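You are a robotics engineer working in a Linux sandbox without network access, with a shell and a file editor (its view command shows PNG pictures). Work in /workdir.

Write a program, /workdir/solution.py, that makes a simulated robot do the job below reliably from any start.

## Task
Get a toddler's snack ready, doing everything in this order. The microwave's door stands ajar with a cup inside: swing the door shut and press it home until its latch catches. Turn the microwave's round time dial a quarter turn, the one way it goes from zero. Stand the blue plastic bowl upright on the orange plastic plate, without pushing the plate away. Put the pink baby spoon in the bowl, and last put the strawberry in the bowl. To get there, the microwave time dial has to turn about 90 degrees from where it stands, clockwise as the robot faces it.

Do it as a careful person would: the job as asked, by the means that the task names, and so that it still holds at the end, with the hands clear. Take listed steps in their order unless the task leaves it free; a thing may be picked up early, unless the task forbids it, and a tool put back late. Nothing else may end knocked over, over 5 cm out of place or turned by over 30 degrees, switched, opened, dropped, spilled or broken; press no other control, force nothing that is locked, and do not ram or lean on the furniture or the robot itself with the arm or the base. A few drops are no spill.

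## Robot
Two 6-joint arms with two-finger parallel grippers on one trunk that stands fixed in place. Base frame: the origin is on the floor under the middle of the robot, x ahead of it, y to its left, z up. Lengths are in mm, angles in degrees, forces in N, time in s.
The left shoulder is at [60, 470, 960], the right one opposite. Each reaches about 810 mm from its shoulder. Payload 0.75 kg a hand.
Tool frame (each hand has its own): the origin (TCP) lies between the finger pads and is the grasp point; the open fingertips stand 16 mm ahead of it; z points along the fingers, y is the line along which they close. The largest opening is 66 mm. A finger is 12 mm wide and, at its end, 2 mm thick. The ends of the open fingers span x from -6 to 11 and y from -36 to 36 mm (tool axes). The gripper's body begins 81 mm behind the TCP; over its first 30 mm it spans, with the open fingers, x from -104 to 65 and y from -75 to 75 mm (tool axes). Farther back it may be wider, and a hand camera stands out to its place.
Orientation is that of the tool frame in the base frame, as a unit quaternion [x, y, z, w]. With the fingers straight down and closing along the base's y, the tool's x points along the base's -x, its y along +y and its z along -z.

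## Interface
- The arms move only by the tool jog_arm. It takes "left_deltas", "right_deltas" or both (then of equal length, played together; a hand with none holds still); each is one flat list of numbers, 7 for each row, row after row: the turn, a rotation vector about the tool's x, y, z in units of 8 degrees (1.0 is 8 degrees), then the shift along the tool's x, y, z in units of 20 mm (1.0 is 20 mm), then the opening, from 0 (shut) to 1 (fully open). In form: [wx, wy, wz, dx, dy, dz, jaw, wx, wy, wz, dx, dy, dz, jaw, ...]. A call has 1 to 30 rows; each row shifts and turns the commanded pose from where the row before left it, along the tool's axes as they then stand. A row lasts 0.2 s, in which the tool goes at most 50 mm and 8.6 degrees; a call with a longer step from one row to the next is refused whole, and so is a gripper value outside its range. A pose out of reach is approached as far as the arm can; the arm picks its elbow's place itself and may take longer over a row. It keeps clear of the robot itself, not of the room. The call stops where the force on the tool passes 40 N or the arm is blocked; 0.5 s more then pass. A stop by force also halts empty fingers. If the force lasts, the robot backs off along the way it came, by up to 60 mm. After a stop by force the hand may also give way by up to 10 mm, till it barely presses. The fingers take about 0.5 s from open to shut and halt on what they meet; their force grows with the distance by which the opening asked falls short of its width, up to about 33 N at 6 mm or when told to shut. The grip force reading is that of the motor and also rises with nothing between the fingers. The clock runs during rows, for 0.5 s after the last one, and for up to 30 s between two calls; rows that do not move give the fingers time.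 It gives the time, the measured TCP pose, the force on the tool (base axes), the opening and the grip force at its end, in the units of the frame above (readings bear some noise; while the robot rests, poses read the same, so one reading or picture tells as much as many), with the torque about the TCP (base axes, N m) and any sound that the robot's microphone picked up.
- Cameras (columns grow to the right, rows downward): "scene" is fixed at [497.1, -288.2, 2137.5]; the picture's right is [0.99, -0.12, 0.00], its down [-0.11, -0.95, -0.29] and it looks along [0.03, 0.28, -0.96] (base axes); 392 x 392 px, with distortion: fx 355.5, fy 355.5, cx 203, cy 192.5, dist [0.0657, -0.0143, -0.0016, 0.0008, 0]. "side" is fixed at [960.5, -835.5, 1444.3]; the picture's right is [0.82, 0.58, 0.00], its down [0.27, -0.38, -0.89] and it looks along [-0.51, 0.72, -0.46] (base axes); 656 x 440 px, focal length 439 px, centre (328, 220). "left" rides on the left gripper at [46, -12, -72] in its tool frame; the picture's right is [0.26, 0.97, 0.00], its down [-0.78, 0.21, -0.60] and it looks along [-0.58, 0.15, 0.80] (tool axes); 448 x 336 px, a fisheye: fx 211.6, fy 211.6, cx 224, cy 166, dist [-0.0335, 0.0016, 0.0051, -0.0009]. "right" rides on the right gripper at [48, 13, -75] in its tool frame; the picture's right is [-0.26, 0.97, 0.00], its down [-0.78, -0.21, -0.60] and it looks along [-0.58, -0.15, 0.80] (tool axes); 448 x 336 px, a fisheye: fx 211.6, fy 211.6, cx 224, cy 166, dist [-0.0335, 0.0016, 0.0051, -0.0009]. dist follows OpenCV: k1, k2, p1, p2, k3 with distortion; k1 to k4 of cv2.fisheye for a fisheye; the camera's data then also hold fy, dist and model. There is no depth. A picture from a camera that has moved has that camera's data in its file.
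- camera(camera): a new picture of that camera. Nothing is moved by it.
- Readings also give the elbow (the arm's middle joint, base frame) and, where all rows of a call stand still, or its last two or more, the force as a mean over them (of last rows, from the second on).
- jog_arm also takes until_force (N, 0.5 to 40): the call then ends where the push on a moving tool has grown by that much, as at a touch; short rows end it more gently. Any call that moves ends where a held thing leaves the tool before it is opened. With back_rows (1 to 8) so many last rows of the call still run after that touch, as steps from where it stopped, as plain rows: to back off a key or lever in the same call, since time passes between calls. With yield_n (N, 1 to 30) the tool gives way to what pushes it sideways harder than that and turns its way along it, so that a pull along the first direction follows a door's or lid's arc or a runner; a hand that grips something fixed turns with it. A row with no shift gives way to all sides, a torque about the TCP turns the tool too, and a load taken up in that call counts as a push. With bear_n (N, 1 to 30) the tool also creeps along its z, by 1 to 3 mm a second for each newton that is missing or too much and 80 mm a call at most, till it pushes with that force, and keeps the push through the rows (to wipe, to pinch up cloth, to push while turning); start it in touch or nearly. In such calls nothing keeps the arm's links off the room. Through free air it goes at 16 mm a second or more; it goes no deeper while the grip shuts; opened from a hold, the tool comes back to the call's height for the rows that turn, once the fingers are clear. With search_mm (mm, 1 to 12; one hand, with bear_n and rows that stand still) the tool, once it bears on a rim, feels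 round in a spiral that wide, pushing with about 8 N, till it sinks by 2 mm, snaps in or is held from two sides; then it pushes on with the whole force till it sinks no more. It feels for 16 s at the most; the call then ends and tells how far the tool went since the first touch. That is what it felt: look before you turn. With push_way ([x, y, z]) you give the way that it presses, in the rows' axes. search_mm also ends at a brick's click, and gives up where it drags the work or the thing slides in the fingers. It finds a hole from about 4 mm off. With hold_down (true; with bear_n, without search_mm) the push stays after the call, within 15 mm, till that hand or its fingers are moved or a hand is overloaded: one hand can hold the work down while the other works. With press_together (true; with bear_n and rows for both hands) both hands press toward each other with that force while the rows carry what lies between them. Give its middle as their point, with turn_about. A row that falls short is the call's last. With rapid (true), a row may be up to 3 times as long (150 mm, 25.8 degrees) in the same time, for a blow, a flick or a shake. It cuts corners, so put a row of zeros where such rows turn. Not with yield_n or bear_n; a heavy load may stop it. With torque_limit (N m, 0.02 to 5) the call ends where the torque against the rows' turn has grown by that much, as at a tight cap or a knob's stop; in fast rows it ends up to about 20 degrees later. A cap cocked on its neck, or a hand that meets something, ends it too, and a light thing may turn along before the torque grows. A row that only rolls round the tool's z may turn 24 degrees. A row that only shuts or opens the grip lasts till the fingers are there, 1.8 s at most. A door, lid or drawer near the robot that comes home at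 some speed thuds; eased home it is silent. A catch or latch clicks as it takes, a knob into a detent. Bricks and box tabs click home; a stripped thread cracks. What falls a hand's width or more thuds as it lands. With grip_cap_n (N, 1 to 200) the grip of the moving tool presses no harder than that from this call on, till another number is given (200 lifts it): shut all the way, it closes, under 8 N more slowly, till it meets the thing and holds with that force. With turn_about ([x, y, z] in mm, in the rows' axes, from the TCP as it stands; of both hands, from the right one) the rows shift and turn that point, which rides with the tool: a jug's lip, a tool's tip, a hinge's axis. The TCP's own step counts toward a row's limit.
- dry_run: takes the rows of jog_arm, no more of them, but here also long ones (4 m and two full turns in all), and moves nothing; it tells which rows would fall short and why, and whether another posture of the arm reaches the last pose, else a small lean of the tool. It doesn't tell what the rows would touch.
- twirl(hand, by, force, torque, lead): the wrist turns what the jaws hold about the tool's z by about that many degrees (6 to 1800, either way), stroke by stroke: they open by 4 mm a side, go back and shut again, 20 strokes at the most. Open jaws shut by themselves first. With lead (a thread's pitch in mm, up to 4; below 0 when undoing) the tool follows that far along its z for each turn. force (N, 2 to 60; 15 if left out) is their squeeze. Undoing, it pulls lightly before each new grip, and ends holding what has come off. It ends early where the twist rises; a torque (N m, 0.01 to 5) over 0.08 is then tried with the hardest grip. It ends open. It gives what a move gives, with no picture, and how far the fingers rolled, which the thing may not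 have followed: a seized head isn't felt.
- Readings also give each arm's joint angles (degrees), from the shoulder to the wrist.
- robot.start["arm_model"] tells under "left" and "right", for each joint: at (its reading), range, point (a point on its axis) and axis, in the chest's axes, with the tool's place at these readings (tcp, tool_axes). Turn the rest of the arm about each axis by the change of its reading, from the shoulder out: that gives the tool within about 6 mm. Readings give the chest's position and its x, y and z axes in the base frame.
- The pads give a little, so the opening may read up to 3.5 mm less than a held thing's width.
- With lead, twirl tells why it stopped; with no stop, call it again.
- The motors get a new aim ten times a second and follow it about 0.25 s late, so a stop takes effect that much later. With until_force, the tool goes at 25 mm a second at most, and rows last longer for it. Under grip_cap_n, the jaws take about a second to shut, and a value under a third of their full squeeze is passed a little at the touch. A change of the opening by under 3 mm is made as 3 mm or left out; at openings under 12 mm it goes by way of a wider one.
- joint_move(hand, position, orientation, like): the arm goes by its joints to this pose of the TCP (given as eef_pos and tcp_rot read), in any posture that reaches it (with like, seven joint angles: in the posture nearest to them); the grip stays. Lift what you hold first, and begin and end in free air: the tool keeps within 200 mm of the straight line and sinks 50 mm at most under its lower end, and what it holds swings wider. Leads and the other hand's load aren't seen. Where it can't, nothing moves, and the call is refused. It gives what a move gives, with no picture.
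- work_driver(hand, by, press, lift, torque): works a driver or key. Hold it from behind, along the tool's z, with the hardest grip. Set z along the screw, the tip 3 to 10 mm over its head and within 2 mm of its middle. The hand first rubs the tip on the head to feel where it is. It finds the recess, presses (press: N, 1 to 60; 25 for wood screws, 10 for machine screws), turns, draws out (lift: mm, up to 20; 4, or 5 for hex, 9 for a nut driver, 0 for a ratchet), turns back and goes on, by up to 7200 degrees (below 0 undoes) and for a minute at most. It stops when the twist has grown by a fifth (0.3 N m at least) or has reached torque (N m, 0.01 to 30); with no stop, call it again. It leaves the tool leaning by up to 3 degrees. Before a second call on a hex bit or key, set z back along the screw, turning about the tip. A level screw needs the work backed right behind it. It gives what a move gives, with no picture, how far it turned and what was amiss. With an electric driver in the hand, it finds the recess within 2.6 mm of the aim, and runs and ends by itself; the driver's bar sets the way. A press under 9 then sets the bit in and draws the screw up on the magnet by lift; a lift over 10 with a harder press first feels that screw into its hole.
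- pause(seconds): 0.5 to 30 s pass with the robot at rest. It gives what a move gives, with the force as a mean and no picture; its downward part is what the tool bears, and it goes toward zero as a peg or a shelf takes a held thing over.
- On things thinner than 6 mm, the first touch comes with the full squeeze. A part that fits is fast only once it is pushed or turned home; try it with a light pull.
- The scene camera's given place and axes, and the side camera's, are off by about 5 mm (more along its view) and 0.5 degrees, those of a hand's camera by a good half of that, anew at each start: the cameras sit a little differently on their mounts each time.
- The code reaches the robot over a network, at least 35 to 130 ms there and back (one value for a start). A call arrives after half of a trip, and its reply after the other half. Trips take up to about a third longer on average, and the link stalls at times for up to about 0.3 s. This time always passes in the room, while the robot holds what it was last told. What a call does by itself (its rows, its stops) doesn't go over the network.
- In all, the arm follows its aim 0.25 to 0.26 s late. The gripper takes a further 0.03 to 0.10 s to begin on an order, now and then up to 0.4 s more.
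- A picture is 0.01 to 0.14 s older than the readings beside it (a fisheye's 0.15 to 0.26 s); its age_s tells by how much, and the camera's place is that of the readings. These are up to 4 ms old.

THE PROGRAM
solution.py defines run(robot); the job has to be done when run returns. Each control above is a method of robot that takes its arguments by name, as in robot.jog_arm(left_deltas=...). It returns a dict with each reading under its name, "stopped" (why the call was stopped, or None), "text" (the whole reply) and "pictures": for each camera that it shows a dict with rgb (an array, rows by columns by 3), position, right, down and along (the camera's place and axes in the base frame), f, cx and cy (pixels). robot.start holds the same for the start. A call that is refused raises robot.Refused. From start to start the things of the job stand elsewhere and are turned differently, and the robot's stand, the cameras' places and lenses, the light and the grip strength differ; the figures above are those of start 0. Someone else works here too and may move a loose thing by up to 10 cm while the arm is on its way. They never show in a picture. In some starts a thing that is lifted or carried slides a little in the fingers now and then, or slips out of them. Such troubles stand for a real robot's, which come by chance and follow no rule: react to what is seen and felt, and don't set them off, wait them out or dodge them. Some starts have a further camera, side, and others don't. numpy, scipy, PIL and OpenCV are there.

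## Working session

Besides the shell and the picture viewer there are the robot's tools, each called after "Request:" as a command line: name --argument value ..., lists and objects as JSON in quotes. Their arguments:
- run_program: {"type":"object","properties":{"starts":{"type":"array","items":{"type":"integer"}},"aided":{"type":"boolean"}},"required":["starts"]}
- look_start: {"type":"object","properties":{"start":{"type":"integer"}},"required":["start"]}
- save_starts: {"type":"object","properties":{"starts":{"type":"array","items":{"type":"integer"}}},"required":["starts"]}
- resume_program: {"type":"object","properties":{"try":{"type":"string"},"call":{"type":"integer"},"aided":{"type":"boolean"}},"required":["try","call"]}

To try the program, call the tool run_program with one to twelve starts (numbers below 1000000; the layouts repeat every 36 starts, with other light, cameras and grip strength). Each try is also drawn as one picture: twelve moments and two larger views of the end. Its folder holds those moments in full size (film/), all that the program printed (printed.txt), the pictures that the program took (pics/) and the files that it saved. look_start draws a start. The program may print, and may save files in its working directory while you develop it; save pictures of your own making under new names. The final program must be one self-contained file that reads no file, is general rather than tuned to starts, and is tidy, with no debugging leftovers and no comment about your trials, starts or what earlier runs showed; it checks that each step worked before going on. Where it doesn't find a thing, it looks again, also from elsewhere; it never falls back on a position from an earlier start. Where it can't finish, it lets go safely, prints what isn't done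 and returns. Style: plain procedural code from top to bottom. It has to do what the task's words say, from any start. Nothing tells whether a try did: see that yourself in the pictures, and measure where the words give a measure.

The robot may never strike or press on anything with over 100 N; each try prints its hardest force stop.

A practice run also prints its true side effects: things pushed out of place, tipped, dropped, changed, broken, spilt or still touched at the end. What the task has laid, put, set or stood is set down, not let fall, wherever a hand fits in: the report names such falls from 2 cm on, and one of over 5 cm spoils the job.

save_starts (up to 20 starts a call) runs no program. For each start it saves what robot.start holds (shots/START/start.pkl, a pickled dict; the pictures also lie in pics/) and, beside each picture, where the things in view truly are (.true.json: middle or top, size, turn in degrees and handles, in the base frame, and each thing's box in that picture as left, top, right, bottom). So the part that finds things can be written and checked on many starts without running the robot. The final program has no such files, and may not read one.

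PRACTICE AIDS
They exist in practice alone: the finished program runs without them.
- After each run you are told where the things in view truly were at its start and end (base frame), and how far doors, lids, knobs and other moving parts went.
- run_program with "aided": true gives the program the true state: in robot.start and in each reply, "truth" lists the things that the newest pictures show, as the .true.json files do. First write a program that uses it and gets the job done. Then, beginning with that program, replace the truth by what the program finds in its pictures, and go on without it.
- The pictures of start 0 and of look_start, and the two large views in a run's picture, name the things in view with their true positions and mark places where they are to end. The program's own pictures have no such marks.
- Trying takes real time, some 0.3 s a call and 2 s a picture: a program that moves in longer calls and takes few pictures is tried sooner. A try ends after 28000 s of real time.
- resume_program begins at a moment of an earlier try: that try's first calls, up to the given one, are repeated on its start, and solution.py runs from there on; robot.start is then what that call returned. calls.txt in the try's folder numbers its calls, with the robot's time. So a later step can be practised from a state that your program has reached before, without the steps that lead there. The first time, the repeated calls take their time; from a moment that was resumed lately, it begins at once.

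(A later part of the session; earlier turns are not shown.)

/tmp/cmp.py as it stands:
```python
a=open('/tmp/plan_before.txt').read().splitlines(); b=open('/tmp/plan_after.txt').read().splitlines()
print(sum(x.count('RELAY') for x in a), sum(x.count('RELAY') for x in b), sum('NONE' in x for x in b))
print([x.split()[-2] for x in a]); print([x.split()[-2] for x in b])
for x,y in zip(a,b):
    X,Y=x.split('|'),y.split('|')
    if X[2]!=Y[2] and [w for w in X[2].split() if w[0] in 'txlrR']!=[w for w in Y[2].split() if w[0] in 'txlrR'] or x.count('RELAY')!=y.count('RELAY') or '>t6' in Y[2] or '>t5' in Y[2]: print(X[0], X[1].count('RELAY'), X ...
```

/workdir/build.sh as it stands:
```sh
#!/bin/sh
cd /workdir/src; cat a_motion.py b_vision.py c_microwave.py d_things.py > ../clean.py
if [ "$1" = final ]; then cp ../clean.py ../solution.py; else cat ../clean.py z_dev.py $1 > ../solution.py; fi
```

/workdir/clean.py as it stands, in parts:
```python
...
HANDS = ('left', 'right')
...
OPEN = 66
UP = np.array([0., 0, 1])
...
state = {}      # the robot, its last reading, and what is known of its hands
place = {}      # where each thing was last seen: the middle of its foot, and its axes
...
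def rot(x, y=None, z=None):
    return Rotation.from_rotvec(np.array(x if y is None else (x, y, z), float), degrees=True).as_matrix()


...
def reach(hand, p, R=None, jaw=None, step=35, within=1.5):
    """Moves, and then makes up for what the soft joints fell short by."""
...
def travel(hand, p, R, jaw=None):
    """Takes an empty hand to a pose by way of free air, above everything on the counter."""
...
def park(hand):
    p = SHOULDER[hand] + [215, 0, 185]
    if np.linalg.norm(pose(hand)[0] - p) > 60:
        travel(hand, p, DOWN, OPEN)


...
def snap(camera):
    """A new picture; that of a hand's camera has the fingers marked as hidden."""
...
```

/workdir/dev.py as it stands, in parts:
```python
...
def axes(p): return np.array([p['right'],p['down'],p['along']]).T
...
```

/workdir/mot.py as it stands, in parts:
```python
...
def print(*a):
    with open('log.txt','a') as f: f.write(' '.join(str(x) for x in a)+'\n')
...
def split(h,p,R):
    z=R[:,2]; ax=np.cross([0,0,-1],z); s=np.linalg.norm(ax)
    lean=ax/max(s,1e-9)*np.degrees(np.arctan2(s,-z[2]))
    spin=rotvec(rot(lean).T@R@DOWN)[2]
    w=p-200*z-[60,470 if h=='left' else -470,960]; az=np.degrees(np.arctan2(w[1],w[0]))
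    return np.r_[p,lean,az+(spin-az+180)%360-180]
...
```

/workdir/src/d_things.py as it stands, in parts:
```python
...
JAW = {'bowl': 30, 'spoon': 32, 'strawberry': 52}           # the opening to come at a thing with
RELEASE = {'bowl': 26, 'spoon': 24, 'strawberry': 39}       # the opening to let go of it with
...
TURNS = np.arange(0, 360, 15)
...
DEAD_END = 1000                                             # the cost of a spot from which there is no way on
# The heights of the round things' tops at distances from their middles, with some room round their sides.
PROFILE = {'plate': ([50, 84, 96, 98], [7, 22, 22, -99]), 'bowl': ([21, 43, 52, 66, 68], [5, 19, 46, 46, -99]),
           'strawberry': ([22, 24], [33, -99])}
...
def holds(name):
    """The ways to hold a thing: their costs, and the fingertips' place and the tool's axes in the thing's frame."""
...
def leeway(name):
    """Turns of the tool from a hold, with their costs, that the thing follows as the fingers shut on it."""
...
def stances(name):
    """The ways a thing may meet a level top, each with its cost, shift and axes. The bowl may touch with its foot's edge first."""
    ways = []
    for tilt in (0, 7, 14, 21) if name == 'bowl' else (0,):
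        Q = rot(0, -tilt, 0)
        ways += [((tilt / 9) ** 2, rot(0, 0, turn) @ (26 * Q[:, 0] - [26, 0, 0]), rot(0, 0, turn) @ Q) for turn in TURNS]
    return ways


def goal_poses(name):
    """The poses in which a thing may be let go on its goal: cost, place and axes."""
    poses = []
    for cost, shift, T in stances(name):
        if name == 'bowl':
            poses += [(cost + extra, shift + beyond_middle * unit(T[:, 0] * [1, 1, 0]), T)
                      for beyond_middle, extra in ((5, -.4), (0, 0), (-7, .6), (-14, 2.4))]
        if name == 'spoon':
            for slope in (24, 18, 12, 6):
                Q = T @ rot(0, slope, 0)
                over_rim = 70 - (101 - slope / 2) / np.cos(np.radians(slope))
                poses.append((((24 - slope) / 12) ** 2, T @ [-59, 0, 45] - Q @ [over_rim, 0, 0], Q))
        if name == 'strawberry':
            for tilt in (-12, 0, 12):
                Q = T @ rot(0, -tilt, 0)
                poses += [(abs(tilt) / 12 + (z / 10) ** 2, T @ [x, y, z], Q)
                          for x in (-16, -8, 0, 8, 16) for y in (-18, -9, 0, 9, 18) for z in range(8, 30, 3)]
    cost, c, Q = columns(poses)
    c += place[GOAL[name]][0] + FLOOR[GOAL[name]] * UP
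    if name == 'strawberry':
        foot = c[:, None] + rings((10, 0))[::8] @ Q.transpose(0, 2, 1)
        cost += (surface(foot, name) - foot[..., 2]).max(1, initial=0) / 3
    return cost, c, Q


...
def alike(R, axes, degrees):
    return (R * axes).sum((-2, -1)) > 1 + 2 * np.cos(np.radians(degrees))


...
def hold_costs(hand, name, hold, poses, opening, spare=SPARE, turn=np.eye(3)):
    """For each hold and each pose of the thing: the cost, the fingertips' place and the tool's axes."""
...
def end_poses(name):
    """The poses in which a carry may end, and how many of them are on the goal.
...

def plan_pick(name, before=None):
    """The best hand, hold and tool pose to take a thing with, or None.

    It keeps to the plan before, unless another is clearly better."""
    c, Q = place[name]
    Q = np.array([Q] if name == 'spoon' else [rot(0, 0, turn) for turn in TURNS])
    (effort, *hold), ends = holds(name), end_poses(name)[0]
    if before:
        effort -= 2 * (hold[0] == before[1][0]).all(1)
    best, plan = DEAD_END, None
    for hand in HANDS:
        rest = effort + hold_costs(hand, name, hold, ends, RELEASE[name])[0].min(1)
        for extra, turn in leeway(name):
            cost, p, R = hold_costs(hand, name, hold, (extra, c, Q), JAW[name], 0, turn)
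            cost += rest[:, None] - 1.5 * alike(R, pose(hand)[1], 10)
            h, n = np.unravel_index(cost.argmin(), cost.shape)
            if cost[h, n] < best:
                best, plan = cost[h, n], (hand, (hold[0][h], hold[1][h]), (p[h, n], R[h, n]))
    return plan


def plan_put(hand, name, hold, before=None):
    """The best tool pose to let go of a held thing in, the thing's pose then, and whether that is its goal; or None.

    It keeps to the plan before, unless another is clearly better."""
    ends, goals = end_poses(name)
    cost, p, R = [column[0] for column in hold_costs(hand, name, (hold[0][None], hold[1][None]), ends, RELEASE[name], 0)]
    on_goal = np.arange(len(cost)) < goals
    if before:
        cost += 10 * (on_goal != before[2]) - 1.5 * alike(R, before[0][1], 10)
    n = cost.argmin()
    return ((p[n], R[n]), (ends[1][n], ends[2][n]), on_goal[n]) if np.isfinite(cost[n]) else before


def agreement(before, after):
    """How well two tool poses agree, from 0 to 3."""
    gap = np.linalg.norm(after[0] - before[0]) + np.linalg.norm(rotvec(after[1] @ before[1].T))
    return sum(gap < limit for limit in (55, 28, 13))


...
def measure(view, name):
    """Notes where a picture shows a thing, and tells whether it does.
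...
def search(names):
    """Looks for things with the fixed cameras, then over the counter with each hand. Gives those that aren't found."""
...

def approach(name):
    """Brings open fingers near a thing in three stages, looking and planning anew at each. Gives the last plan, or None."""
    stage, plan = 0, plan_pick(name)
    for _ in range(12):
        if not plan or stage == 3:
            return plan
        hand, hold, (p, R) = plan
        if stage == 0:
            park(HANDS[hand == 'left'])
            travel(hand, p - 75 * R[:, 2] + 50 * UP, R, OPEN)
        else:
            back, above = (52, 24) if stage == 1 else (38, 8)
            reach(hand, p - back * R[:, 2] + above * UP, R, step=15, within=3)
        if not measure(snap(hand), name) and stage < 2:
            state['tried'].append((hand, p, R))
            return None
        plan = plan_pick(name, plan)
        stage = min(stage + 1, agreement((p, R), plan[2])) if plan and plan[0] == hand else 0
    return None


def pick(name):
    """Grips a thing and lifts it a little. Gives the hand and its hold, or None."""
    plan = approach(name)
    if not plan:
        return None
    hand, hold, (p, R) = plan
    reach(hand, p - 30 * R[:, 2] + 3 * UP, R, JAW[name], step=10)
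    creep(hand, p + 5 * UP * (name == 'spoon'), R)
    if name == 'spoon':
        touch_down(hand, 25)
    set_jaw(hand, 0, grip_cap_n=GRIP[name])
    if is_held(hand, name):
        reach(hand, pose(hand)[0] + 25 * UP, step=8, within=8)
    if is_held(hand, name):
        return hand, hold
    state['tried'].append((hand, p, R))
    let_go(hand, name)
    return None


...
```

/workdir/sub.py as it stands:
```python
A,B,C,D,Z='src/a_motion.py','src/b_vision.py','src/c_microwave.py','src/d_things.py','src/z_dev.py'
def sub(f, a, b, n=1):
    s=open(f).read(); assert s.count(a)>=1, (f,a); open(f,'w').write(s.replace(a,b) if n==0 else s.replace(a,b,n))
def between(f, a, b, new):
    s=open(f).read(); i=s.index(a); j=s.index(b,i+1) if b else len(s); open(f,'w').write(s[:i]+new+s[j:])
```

```bash
cd /workdir; cat > t33.py <<'EOF'
import glob,re,sys,pickle,numpy as np
rows=[]
for d in sorted(glob.glob('runs/01[2-9]_*')+glob.glob('runs/02*')):
    if d[5:8] in ('015','018') or (sys.argv[1:] and d[5:8] not in sys.argv[1:]): continue
    L=open(d+'/log.txt').read().replace('array','').splitlines()
    plan=None
    for i,l in enumerate(L):
        if l.startswith('  plan_put bowl'): plan=l; j=i
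        elif l.startswith('  plan_'): plan=None
        if l.startswith('   before release') and plan:
            t=re.search(r"\(\(\[([^\]]*)\]\), 'tilt (\d+) toward (-?\d+)', 'thing', \(\[([^\]]*)\]\), \(\[([^\]]*)\]\), '(\w+)', (\d+)",plan)
            tilt=np.linalg.norm([float(x) for x in t[5].split(',')])
            z=[float(re.search(r'\[([^\]]*)\]',x)[1].split()[2]) for x in L[j:i] if 'touch_down' in x]
            tt=re.search(r'tilt (\d+)',l)
            after=next(x for x in L[i:] if x.startswith('   after release'))
            pl=[np.array([float(v) for v in m[1].split(',')]) for x in (l,after) for m in [re.search(r'Tplate=\[([^\]]*)\]',x)] if m]
            off=next(x for x in L[i:] if x.startswith('# served')).split()[4]
            rows.append((t[6],round(tilt),d[5:].replace('_start',':'),'t'+t[2],'d'+t[7],'sunk %.0f'%(float(t[1].split(',')[2])-z[-1]) if z else '', 'true tilt '+tt[1] if tt else '', 'plate %.0f'%np.linalg.norm(pl[1]-pl[0]) if len(pl)==2 else '', 'off '+off if t[6]=='goal' else ''))
            plan=None
for r in sorted(rows):
    if r[1]>0 or r[0]=='goal' and r[6]: print(*r)
print(len(rows), sum(r[1]==0 and r[0]=='goal' for r in rows))
EOF
python3 t33.py
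```

```text
goal 0 012:101 t47 d526 sunk -2 true tilt 3 plate 0 off 5
goal 0 012:104 t21 d529 sunk 1 true tilt 6 plate 0 off 12
goal 0 012:105 t21 d531 sunk -2 true tilt 3 plate 0 off 2
goal 0 012:106 t43 d547 sunk 0 true tilt 3 plate 0 off 5
goal 0 012:74 t48 d509 sunk -4 true tilt 5 plate 0 off 4
goal 0 012:92 t21 d513 sunk -3 true tilt 10 plate 0 off 10
goal 0 012:97 t46 d495 sunk 0 true tilt 2 plate 0 off 5
goal 0 013:51 t18 d544 sunk 1 true tilt 3 plate 0 off 3
goal 0 013:55 t20 d506 sunk -8 true tilt 7 plate 0 off 2
goal 0 013:56 t19 d505 sunk -2 true tilt 4 plate 0 off 7
goal 0 013:73 t46 d540 sunk -6 true tilt 3 plate 0 off 7
goal 0 017:119092 t48 d529 sunk -3 true tilt 6 plate 0 off 9
goal 0 017:188417 t48 d525 sunk -3 true tilt 1 plate 3 off 14
goal 0 019:119092 t46 d532 sunk -3 true tilt 5 plate 0 off 3
goal 0 019:13579 t47 d531 sunk -6 true tilt 3 plate 0 off 1
goal 0 019:138503 t39 d515 sunk -2 true tilt 1 plate 0 off 3
goal 0 019:180135 t52 d539 sunk -10 true tilt 12 plate 0 off 8
goal 0 019:196736 t45 d490 sunk -1 true tilt 1 plate 0 off 3
goal 0 019:58 t47 d529 sunk -0 true tilt 3 plate 0 off 2
goal 0 019:73 t46 d541 sunk -8 true tilt 4 plate 0 off 7
goal 7 012:102 t26 d539 sunk -4 true tilt 9 plate 0 off 13
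goal 7 012:84 t25 d538 sunk -3 true tilt 6 plate 0 off 9
goal 7 013:48 t26 d533 sunk -3 true tilt 7 plate 0 off 6
goal 7 013:66 t25 d543 sunk 0 true tilt 10 plate 0 off 10
goal 7 014:108059 t49 d552 sunk -6   off 8
goal 7 014:13579 t26 d548 sunk -2   off 7
goal 7 014:180135 t46 d553 sunk -6   off 7
goal 7 014:18440 t48 d554 sunk -3   off 9
goal 7 014:32446 t48 d540 sunk -4   off 4
goal 7 014:54016 t48 d540 sunk -7   off 12
goal 7 014:7601 t47 d531 sunk -6   off 7
goal 7 014:80010 t44 d554 sunk -5   off 3
goal 7 014:900003 t48 d539 sunk 0   off 10
goal 7 016:138503 t28 d519 sunk -1   off 10
goal 7 017:13579 t26 d550 sunk -2 true tilt 14 plate 0 off 12
goal 7 017:138503 t28 d524 sunk 5 true tilt 10 plate 0 off 8
goal 7 017:180135 t47 d545 sunk -6 true tilt 10 plate 0 off 9
goal 7 017:7601 t47 d534 sunk -10 true tilt 8 plate 3 off 10
goal 7 019:18440 t48 d555 sunk -2 true tilt 8 plate 0 off 8
goal 7 019:188417 t40 d549 sunk 4 true tilt 16 plate 0 off 12
goal 7 019:51 t25 d520 sunk -2 true tilt 7 plate 0 off 2
goal 7 019:7601 t48 d542 sunk -5 true tilt 6 plate 0 off 3
goal 14 012:85 t47 d570 sunk 4 true tilt 14 plate 5 off 17
goal 14 012:93 t51 d560 sunk -6 true tilt 14 plate 2 off 13
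goal 14 016:144049 t51 d560 sunk -3   off 12
goal 14 016:166233 t51 d555 sunk -9   off 16
goal 14 019:105 t51 d570 sunk 2 true tilt 25 plate 14 off 20
relay 7 012:97 t25 d534 sunk -1 true tilt 6 plate 0 
relay 7 016:119092 t22 d549 sunk 4   
relay 7 016:177325 t25 d529 sunk -0   
relay 7 017:119092 t22 d548 sunk 3 true tilt 7 plate 0 
relay 7 019:119092 t23 d546 sunk -4 true tilt 8 plate 0 
83 32
```

```bash
cd /workdir; cat > /tmp/ed.py <<'EOF'
from sub import *
between(D, '''def plan_pick''', '''def plan_put''', '''def plan_pick(name, before=None, loyalty=0):
    """The best hand, hold and tool pose to take a thing with, or None.

    The hand of the plan before has loyalty taken off its cost, and as much again where it keeps its hold and axes."""
    c, Q = place[name]
    Q = np.array([Q] if name == 'spoon' else [rot(0, 0, turn) for turn in TURNS])
    (effort, *hold), ends = holds(name), end_poses(name)[0]
    best, plan = DEAD_END - 2 * loyalty, None
    for hand in HANDS:
        rest = effort + hold_costs(hand, name, hold, ends, RELEASE[name])[0].min(1)
        for extra, turn in leeway(name):
            cost, p, R = hold_costs(hand, name, hold, (extra, c, Q), JAW[name], 0, turn)
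            cost += rest[:, None]
            if before and before[0] == hand:
                cost -= loyalty * (1 + (hold[0] == before[1][0]).all(1)[:, None] * alike(R, before[2][1], 5))
            h, n = np.unravel_index(cost.argmin(), cost.shape)
            if cost[h, n] < best:
                best, plan = cost[h, n], (hand, (hold[0][h], hold[1][h]), (p[h, n], R[h, n]))
    return plan


''')
between(D, '''def approach''', '''def pick''', '''def approach(name):
    """Brings open fingers near a thing in three stages, looking and planning anew at each. Gives the last plan, or None.

    Each posture has its own error, so another plan may always seem better: the more looks, the firmer the choice."""
    stage, plan = 0, plan_pick(name)
    for looks in range(1, 18):
        if not plan or stage == 3:
            return plan
        hand, hold, (p, R) = plan
        if stage == 0:
            park(HANDS[hand == 'left'])
            travel(hand, p - 75 * R[:, 2] + 50 * UP, R, OPEN)
        else:
            back, above = (52, 24) if stage == 1 else (38, 8)
            reach(hand, p - back * R[:, 2] + above * UP, R, step=15, within=3)
        if not measure(snap(hand), name) and stage < 2:
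            break
        plan = plan_pick(name, plan, 1 + looks ** 2 / 2)
        stage = min(stage + 1, agreement((p, R), plan[2])) if plan and plan[0] == hand else 0
    state['tried'].append((hand, p, R))
    return None


''')
sub(D, "for tilt in (0, 7, 14, 21) if name == 'bowl' else (0,):", "for tilt in (0, 7) if name == 'bowl' else (0,):")
sub(D, "'plate': ([50, 84, 96, 98], [7, 22, 22, -99])", "'plate': ([50, 80, 96, 98], [9, 26, 26, -99])")
sub(D, "abs(tilt) / 12 + (z / 10) ** 2", "abs(tilt) / 12 + (z / 11) ** 3")
EOF
PYTHONPATH=. python3 /tmp/ed.py; ./build.sh; sed -i "s/out+=f\"{hand\[0\]} x/out+=(f'({np.degrees(np.arccos(w[1][1][2,2].clip(-1,1))):.0f}) ' if name!='strawberry' else '')+f\"{hand[0]} x/" p1.py; python3 p1.py > /tmp/plan_after.txt; python3 /tmp/cmp.py | head -3; cut -d'|' -f1,2 /tmp/plan_after.txt | cut -c1-150
```

```text
25 27 0
['z23', 'z31', 'z23', 'z23', 'z23', 'z23', 'z19', 'z27', 'z19', 'z19', 'z23', 'z23', 'z19', 'z23', 'z23', 'z19', 'z23', 'z23', 'z19', 'z19', 'z19', 'z23', 'z23', 'z23', 'z23', 'z23', 'z23', 'z23', 'z23', 'z23', 'z19', 'z19', 'z23', 'z19']
['z22', 'z28', 'z19', 'z22', 'z16', 'z22', 'z22', 'z22', 'z19', 'z22', 'z22', 'z22', 'z22', 'z22', 'z22', 'z22', 'z22', 'z22', 'z22', 'z19', 'z19', 'z22', 'z22', 'z22', 'z22', 'z22', 'z22', 'z22', 'z16', 'z22', 'z19', 'z19', 'z22', 'z19']
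0  | (0) r x-52 t44/74 t49/32 d546>t44/44 d511 RELAY[560. -60.] (0) l x-52 t44/-74 t49/-62 d557>t44/-44 d548  
1  | (0) r x-52 t44/-74 t44/1 d542>t44/16 d543  
2  | (0) r x-52 t44/74 t46/37 d552>t44/44 d511 RELAY[560. -60.] (0) l x-52 t44/-74 t49/-62 d557>t44/-44 d528  
3  | (7) r x-52 t44/-74 t44/31 d444>t46/38 d546  
4  | (0) r x-52 t21/0 t21/45 d470>t21/45 d539 RELAY[560. -80.] (0) l x-52 t44/-74 t53/-57 d558>t44/-44 d540  
5  | (7) r x-52 t44/74 t44/29 d418>t46/52 d545  
6  | (0) r x-52 t21/0 t21/0 d532>t21/30 d542  
7  | (0) r x-52 t44/-74 t44/16 d371>t44/31 d536  
8  | (7) r x-52 t44/74 t44/44 d461>t46/67 d558  
9  | (0) l x-52 t44/74 t53/-33 d555>t44/-31 d508  
10  | (7) r x-52 t44/74 t44/29 d423>t46/52 d551  
11  | (0) r x-52 t44/74 t44/44 d535>t44/44 d521 RELAY[545. -30.] (0) l x-52 t44/-74 t46/-52 d544>t44/-44 d506  
12  | (7) r x-52 t21/0 t21/30 d444>t28/45 d525  
13  | (7) r x-52 t44/-74 t53/18 d554>t46/23 d574  
14  | (7) r x-52 t44/-74 t44/31 d452>t46/38 d550  
15  | (0) r x-52 t21/0 t21/-15 d398>t21/30 d538  
16  | (7) r x-52 t44/-74 t44/16 d485>t46/38 d547  
18  | (7) r x-52 t44/74 t44/29 d530>t46/52 d543  
19  | (0) r x-52 t21/0 t21/0 d534>t21/15 d520  
20  | (0) r x-52 t21/0 t21/15 d530>t21/45 d510  
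21  | (0) r x-52 t21/0 t21/45 d536>t21/45 d539 RELAY[545. -60.] (0) l x-52 t21/0 t42/-45 d542>t21/-15 d537  
22  | (0) r x-52 t21/0 t35/30 d555>t21/15 d535 RELAY[525. -70.] (0) l x-52 t44/-74 t49/-62 d542>t44/-44 d547  
23  | (7) r x-52 t44/-74 t44/31 d452>t46/23 d558  
24  | (7) r x-52 t44/-74 t44/16 d404>t46/23 d554  
25  | (7) r x-52 t21/0 t28/45 d522>t28/45 d521 RELAY[545. -40.] (0) l x-52 t44/-74 t46/-67 d547>t44/-44 d504  
26  | (7) r x-52 t21/0 t28/15 d520>t28/45 d535  
27  | (7) r x-52 t44/-74 t44/16 d533>t46/23 d554  
28  | (7) r x-52 t44/74 t44/29 d482>t46/52 d540  
29  | (0) r x-52 t21/0 t35/30 d541>t21/45 d545 RELAY[560. -70.] (0) l x-52 t44/-74 t53/-57 d551>t44/-44 d535  
30  | (7) r x-52 t21/0 t21/15 d436>t28/30 d539  
32  | (0) l x-52 t21/0 t35/-45 d549>t21/-45 d534  
33  | (0) r x-52 t21/0 t21/45 d488>t21/45 d531 RELAY[525. -50.] (0) l x-52 t21/0 t35/-45 d546>t21/-30 d532  
34  | (0) r x-52 t44/74 t46/37 d549>t44/44 d517 RELAY[560. -50.] (7) l x-52 t44/-74 t49/-62 d550>t46/-52 d538  
35  | (7) r x-52 t44/-74 t44/16 d464>t46/38 d543  
```

```bash
cd /workdir && ls && wc -l src/*.py && cat build.sh
```

```text
build.sh
clean.py
dev.py
e1.py
e2.py
e3.py
exp.py
good_014.py
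lg.sh
mont.py
mot.py
obj.py
p1.py
pics
pp.pkl
runs
sheet.py
shots
solution.py
src
st.sh
start0
sub.py
t1.py
t10.py
t11.py
t12.py
t13.py
t14.py
t15.py
t16.py
t17.py
t18.py
t19.py
t2.py
t20.py
t21.py
t22.py
t23.py
t24.py
t25.py
t26.py
t27.py
t28.py
t3.py
t30.py
t31.py
t32.py
t33.py
t4.py
t5.py
t6.py
t7.py
t8.py
t9.py
tab.py
vis.py
vt.pkl
vt.py
vw.py
  236 src/a_motion.py
  319 src/b_vision.py
  116 src/c_microwave.py
  466 src/d_things.py
   17 src/y_drop.py
   63 src/z_dev.py
 1217 total
#!/bin/sh
cd /workdir/src; cat a_motion.py b_vision.py c_microwave.py d_things.py > ../clean.py
if [ "$1" = final ]; then cp ../clean.py ../solution.py; else cat ../clean.py z_dev.py $1 > ../solution.py; fi
```

```bash
cd /workdir && cat src/a_motion.py
```

```text
"""Gets a toddler's snack ready: shuts the microwave, turns its dial, then sets out bowl, spoon and strawberry.

The arms' readings are only roughly true, so each target is measured with the camera of the hand that goes for it.
Lengths are in mm and angles in degrees.
"""
import re

import cv2
import numpy as np
from scipy.ndimage import gaussian_filter, map_coordinates
from scipy.optimize import least_squares, minimize
from scipy.spatial.transform import Rotation

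HANDS = ('left', 'right')
SHOULDER = {'left': np.array([60., 470, 960]), 'right': np.array([60., -470, 960])}
ARM, HAND = 606, 200                    # shoulder to wrist with a straight elbow; wrist to TCP
STRETCH = 586                           # beyond this the elbow's friction reads like a collision
TIP = np.array([4., 0, 16])             # the middle of the fingertips, in the tool frame
OPEN = 66
UP = np.array([0., 0, 1])
DOWN = np.diag([-1., 1, -1])

state = {}      # the robot, its last reading, and what is known of its hands
place = {}      # where each thing was last seen: the middle of its foot, and its axes


# ---------------------------------------------------------------- moving

def rot(x, y=None, z=None):
    return Rotation.from_rotvec(np.array(x if y is None else (x, y, z), float), degrees=True).as_matrix()


def rotvec(R):
    return Rotation.from_matrix(R).as_rotvec(degrees=True)


def unit(v):
    return v / (np.linalg.norm(v, axis=-1, keepdims=True) + 1e-9)


def heading(v):
    return np.degrees(np.arctan2(v[..., 1], v[..., 0]))


def leaning(tilt, toward):
    """Tool axes that lean from straight down toward a heading, with the camera on the low side."""
    return rot(0, 0, toward) @ rot(0, 180 - tilt, 0)


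def pose(hand):
    """The fingertips' place and the tool's axes, as read."""
    R = Rotation.from_quat(state['reading'][hand + '_tcp_rot']).as_matrix()
    return state['reading'][hand + '_eef_pos'] + R @ TIP, R


def width(hand):
    return state['reading'][hand + '_width']


def wrist(hand, p, R):
    return p - R @ (TIP + HAND * UP) - SHOULDER[hand]


def arm_angles(hand, p, R):
    """The upper arm's rise and the elbow's bend at a pose."""
    w = wrist(hand, p, R)
    length = np.linalg.norm(w, axis=-1)
    half = np.arccos(np.minimum(length / ARM, 1))
    return np.degrees([np.arcsin(w[..., 2] / length) + half, 2 * half])


def in_reach(hand, p, R):
    """The place p, drawn back toward the shoulder if the arm is too short for it."""
    w = wrist(hand, p, R)
    excess = np.hypot(*w[:2]) - np.sqrt(STRETCH ** 2 - w[2] ** 2)
    return p - max(excess, 0) * unit(w * [1, 1, 0])


def lean_and_spin(hand, p, R):
    """A pose as numbers that blend without winding the wrist up: place, lean from straight down, spin."""
    axis = np.cross(-UP, R[:, 2])
    lean = unit(axis) * np.degrees(np.arctan2(np.linalg.norm(axis), -R[2, 2]))
    ahead = heading(wrist(hand, p, R))
    return np.r_[p, lean, ahead + (rotvec(rot(lean).T @ R @ DOWN)[2] - ahead + 180) % 360 - 180]


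def blended(numbers):
    return numbers[:3], rot(numbers[3:6]) @ rot(0, 0, numbers[6]) @ DOWN


def lead(hand, p, R, angles):
    """A pose with shoulder and elbow turned further by these angles."""
    w = wrist(hand, p, R)
    axis = unit(np.cross(w, UP))
    elbow = SHOULDER[hand] + rot(axis * arm_angles(hand, p, R)[1] / 2) @ unit(w) * ARM / 2
    for joint, by in ((elbow, -angles[1]), (SHOULDER[hand], angles[0])):
        p, R = joint + rot(axis * by) @ (p - joint), rot(axis * by) @ R
    return p, R


def play(hand, p, R):
    """By how much the commands of shoulder and elbow exceed their readings: turning back, and turning on."""
    out = np.hypot(*wrist(hand, p, R)[:2])
    return np.array([[-1.05 + .0023 * out, -.55], [-.35 + .0054 * out, .2]]) + state['bias'][hand]


def reset_command(hand):
    """At the start and after a stop, the arm is told to stay where it is."""
    state['bias'][hand] = np.zeros(2)
    state['command'][hand] = lead(hand, *pose(hand), [.65, .35] @ play(hand, *pose(hand)))


def jog(hand, aims, **options):
    """Commands one place, axes and opening after the other, and tells whether the hand got through them."""
    p, Q = state['command'][hand]
    tcp, rows = p - Q @ TIP, []
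    for p, R, opening in aims:
        turn, shift = rotvec(Q.T @ R), p - R @ TIP - tcp
        parts = 1 + int(max(np.linalg.norm(turn) / 8.4, np.linalg.norm(shift) / 48))
        for _ in range(parts):
            rows.append([*turn / parts / 8, *Q.T @ shift / parts / 20, opening / OPEN])
            tcp, Q = tcp + shift / parts, Q @ rot(turn / parts)
    state['command'][hand] = tcp + Q @ TIP, Q
    for i in range(0, len(rows), 30):
        try:
            state['reading'] = state['robot'].jog_arm(**{hand + '_deltas': np.ravel(rows[i:i + 30]).tolist()}, **options)
        except state['robot'].Refused as why:
            state['reading'] = dict(state['reading'], stopped=str(why) or 'refused', text='')
        state['clicked'] |= 'click' in state['reading']['text']
        if state['reading']['stopped']:
            reset_command(hand)
            return False
    return True


def move(hand, p, R=None, jaw=None, step=35, turn=6):
    """Takes the fingertips straight to p. The command leads shoulder and elbow by what their friction takes."""
    here, command = pose(hand), state['command'][hand]
    R = here[1] if R is None else R
    p = in_reach(hand, np.array(p, float), R)
    if jaw is not None:
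        state['jaw'][hand] = jaw
    start = angles = arm_angles(hand, *here)
    lag = arm_angles(hand, *command) - start
    q, Q = lead(hand, *here, lag)
    offset, twist = command[0] - q, command[1] @ Q.T
    pressing = np.clip(lag - play(hand, *here), [[-3], [0]], [[0], [3]])

    a, b = lean_and_spin(hand, *here), lean_and_spin(hand, p, R)
    count = 1 + int(max(np.linalg.norm(p - here[0]) / step, (np.linalg.norm((b - a)[3:6]) + abs(b[6] - a[6])) / turn))
    aims, sense = [], np.zeros(2)
    for blend in np.linspace(a, b, count + 1)[1:]:
        q, Q = blended(blend)
        change = arm_angles(hand, q, Q) - angles
        turning = abs(change) > .08
        angles, sense = angles + turning * change, np.where(turning, np.sign(change), sense)
        back, on = play(hand, q, Q) + pressing
        lag = np.where(turning, np.where(sense > 0, on, back), lag)
        q, Q = lead(hand, q, Q, lag)
        aims.append((q + offset, twist @ Q, state['jaw'][hand]))
    if not jog(hand, aims + aims[-1:]):
        return False

    angles = arm_angles(hand, *pose(hand))
    back, on = play(hand, *pose(hand))
    unforeseen = arm_angles(hand, *state['command'][hand]) - angles - np.where(sense > 0, on, back)
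    state['bias'][hand] += unforeseen * (sense * (angles - start) > .15)
    return True


def reach(hand, p, R=None, jaw=None, step=35, within=1.5):
    """Moves, and then makes up for what the soft joints fell short by."""
    R = pose(hand)[1] if R is None else R
    for _ in range(4):
        if not move(hand, p, R, jaw, step):
            return False
        if np.linalg.norm(pose(hand)[0] - in_reach(hand, p, R)) < within:
            break
    return True


def withdraw(hand, p, R=None, step=10):
    """Moves away from what the tool pressed on. The push that is left may stop the first move."""
    return any(move(hand, p, R, step=step) for _ in range(3))


def creep(hand, p, R=None, step=6, feel=np.inf):
    """Keeps close to the straight line to p by going in short moves. It ends early where the tool stays behind,
    or where the push on it grows by more than feel."""
    p0, R0 = pose(hand)
    way, pushes = unit(p - p0), []
    for q in np.linspace(p0, p, 2 + int(np.linalg.norm(p - p0) / step))[1:]:
        if not move(hand, q, R0 if R is None else R, step=4) or (q - pose(hand)[0]) @ way > step + 2:
            return False
        pushes.append(-way @ state['reading'][hand + '_contact_force'])
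        if len(pushes) > 2 and pushes[-1] > max(pushes[:2]) + feel:
            return False
    return True


def touch_down(hand, depth):
    """Lowers the tool until it no longer follows, by that depth at the most, and then eases off."""
    p, R = pose(hand)
    held_up = 0
    for _ in range(depth):
        before = pose(hand)[0][2]
        if held_up == 2 or before < p[2] - depth:
            break
        if not move(hand, [p[0], p[1], before - 3], R):
            return
        held_up = held_up + 1 if pose(hand)[0][2] > before - 1.2 else 0
    p, R = state['command'][hand]
    jog(hand, [(p + 3 * held_up * UP, R, state['jaw'][hand])])


def set_jaw(hand, opening, rows=3, **options):
    openings = np.linspace(min(width(hand), OPEN), opening, rows + 1)[1:].clip(0)
    state['jaw'][hand] = opening
    return jog(hand, [(*state['command'][hand], o) for o in [*openings, opening, opening]], **options)


def travel(hand, p, R, jaw=None):
    """Takes an empty hand to a pose by way of free air, above everything on the counter."""
    here = pose(hand)[0]
    safe = state['counter'] + 130
    if here[2] < safe - 25:
        move(hand, [here[0], here[1], safe])
    if p[2] < safe - 25:
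        move(hand, [p[0], p[1], safe], R, jaw)
    return reach(hand, p, R, jaw, within=6)


def park(hand):
    p = SHOULDER[hand] + [215, 0, 185]
    if np.linalg.norm(pose(hand)[0] - p) > 60:
        travel(hand, p, DOWN, OPEN)
```

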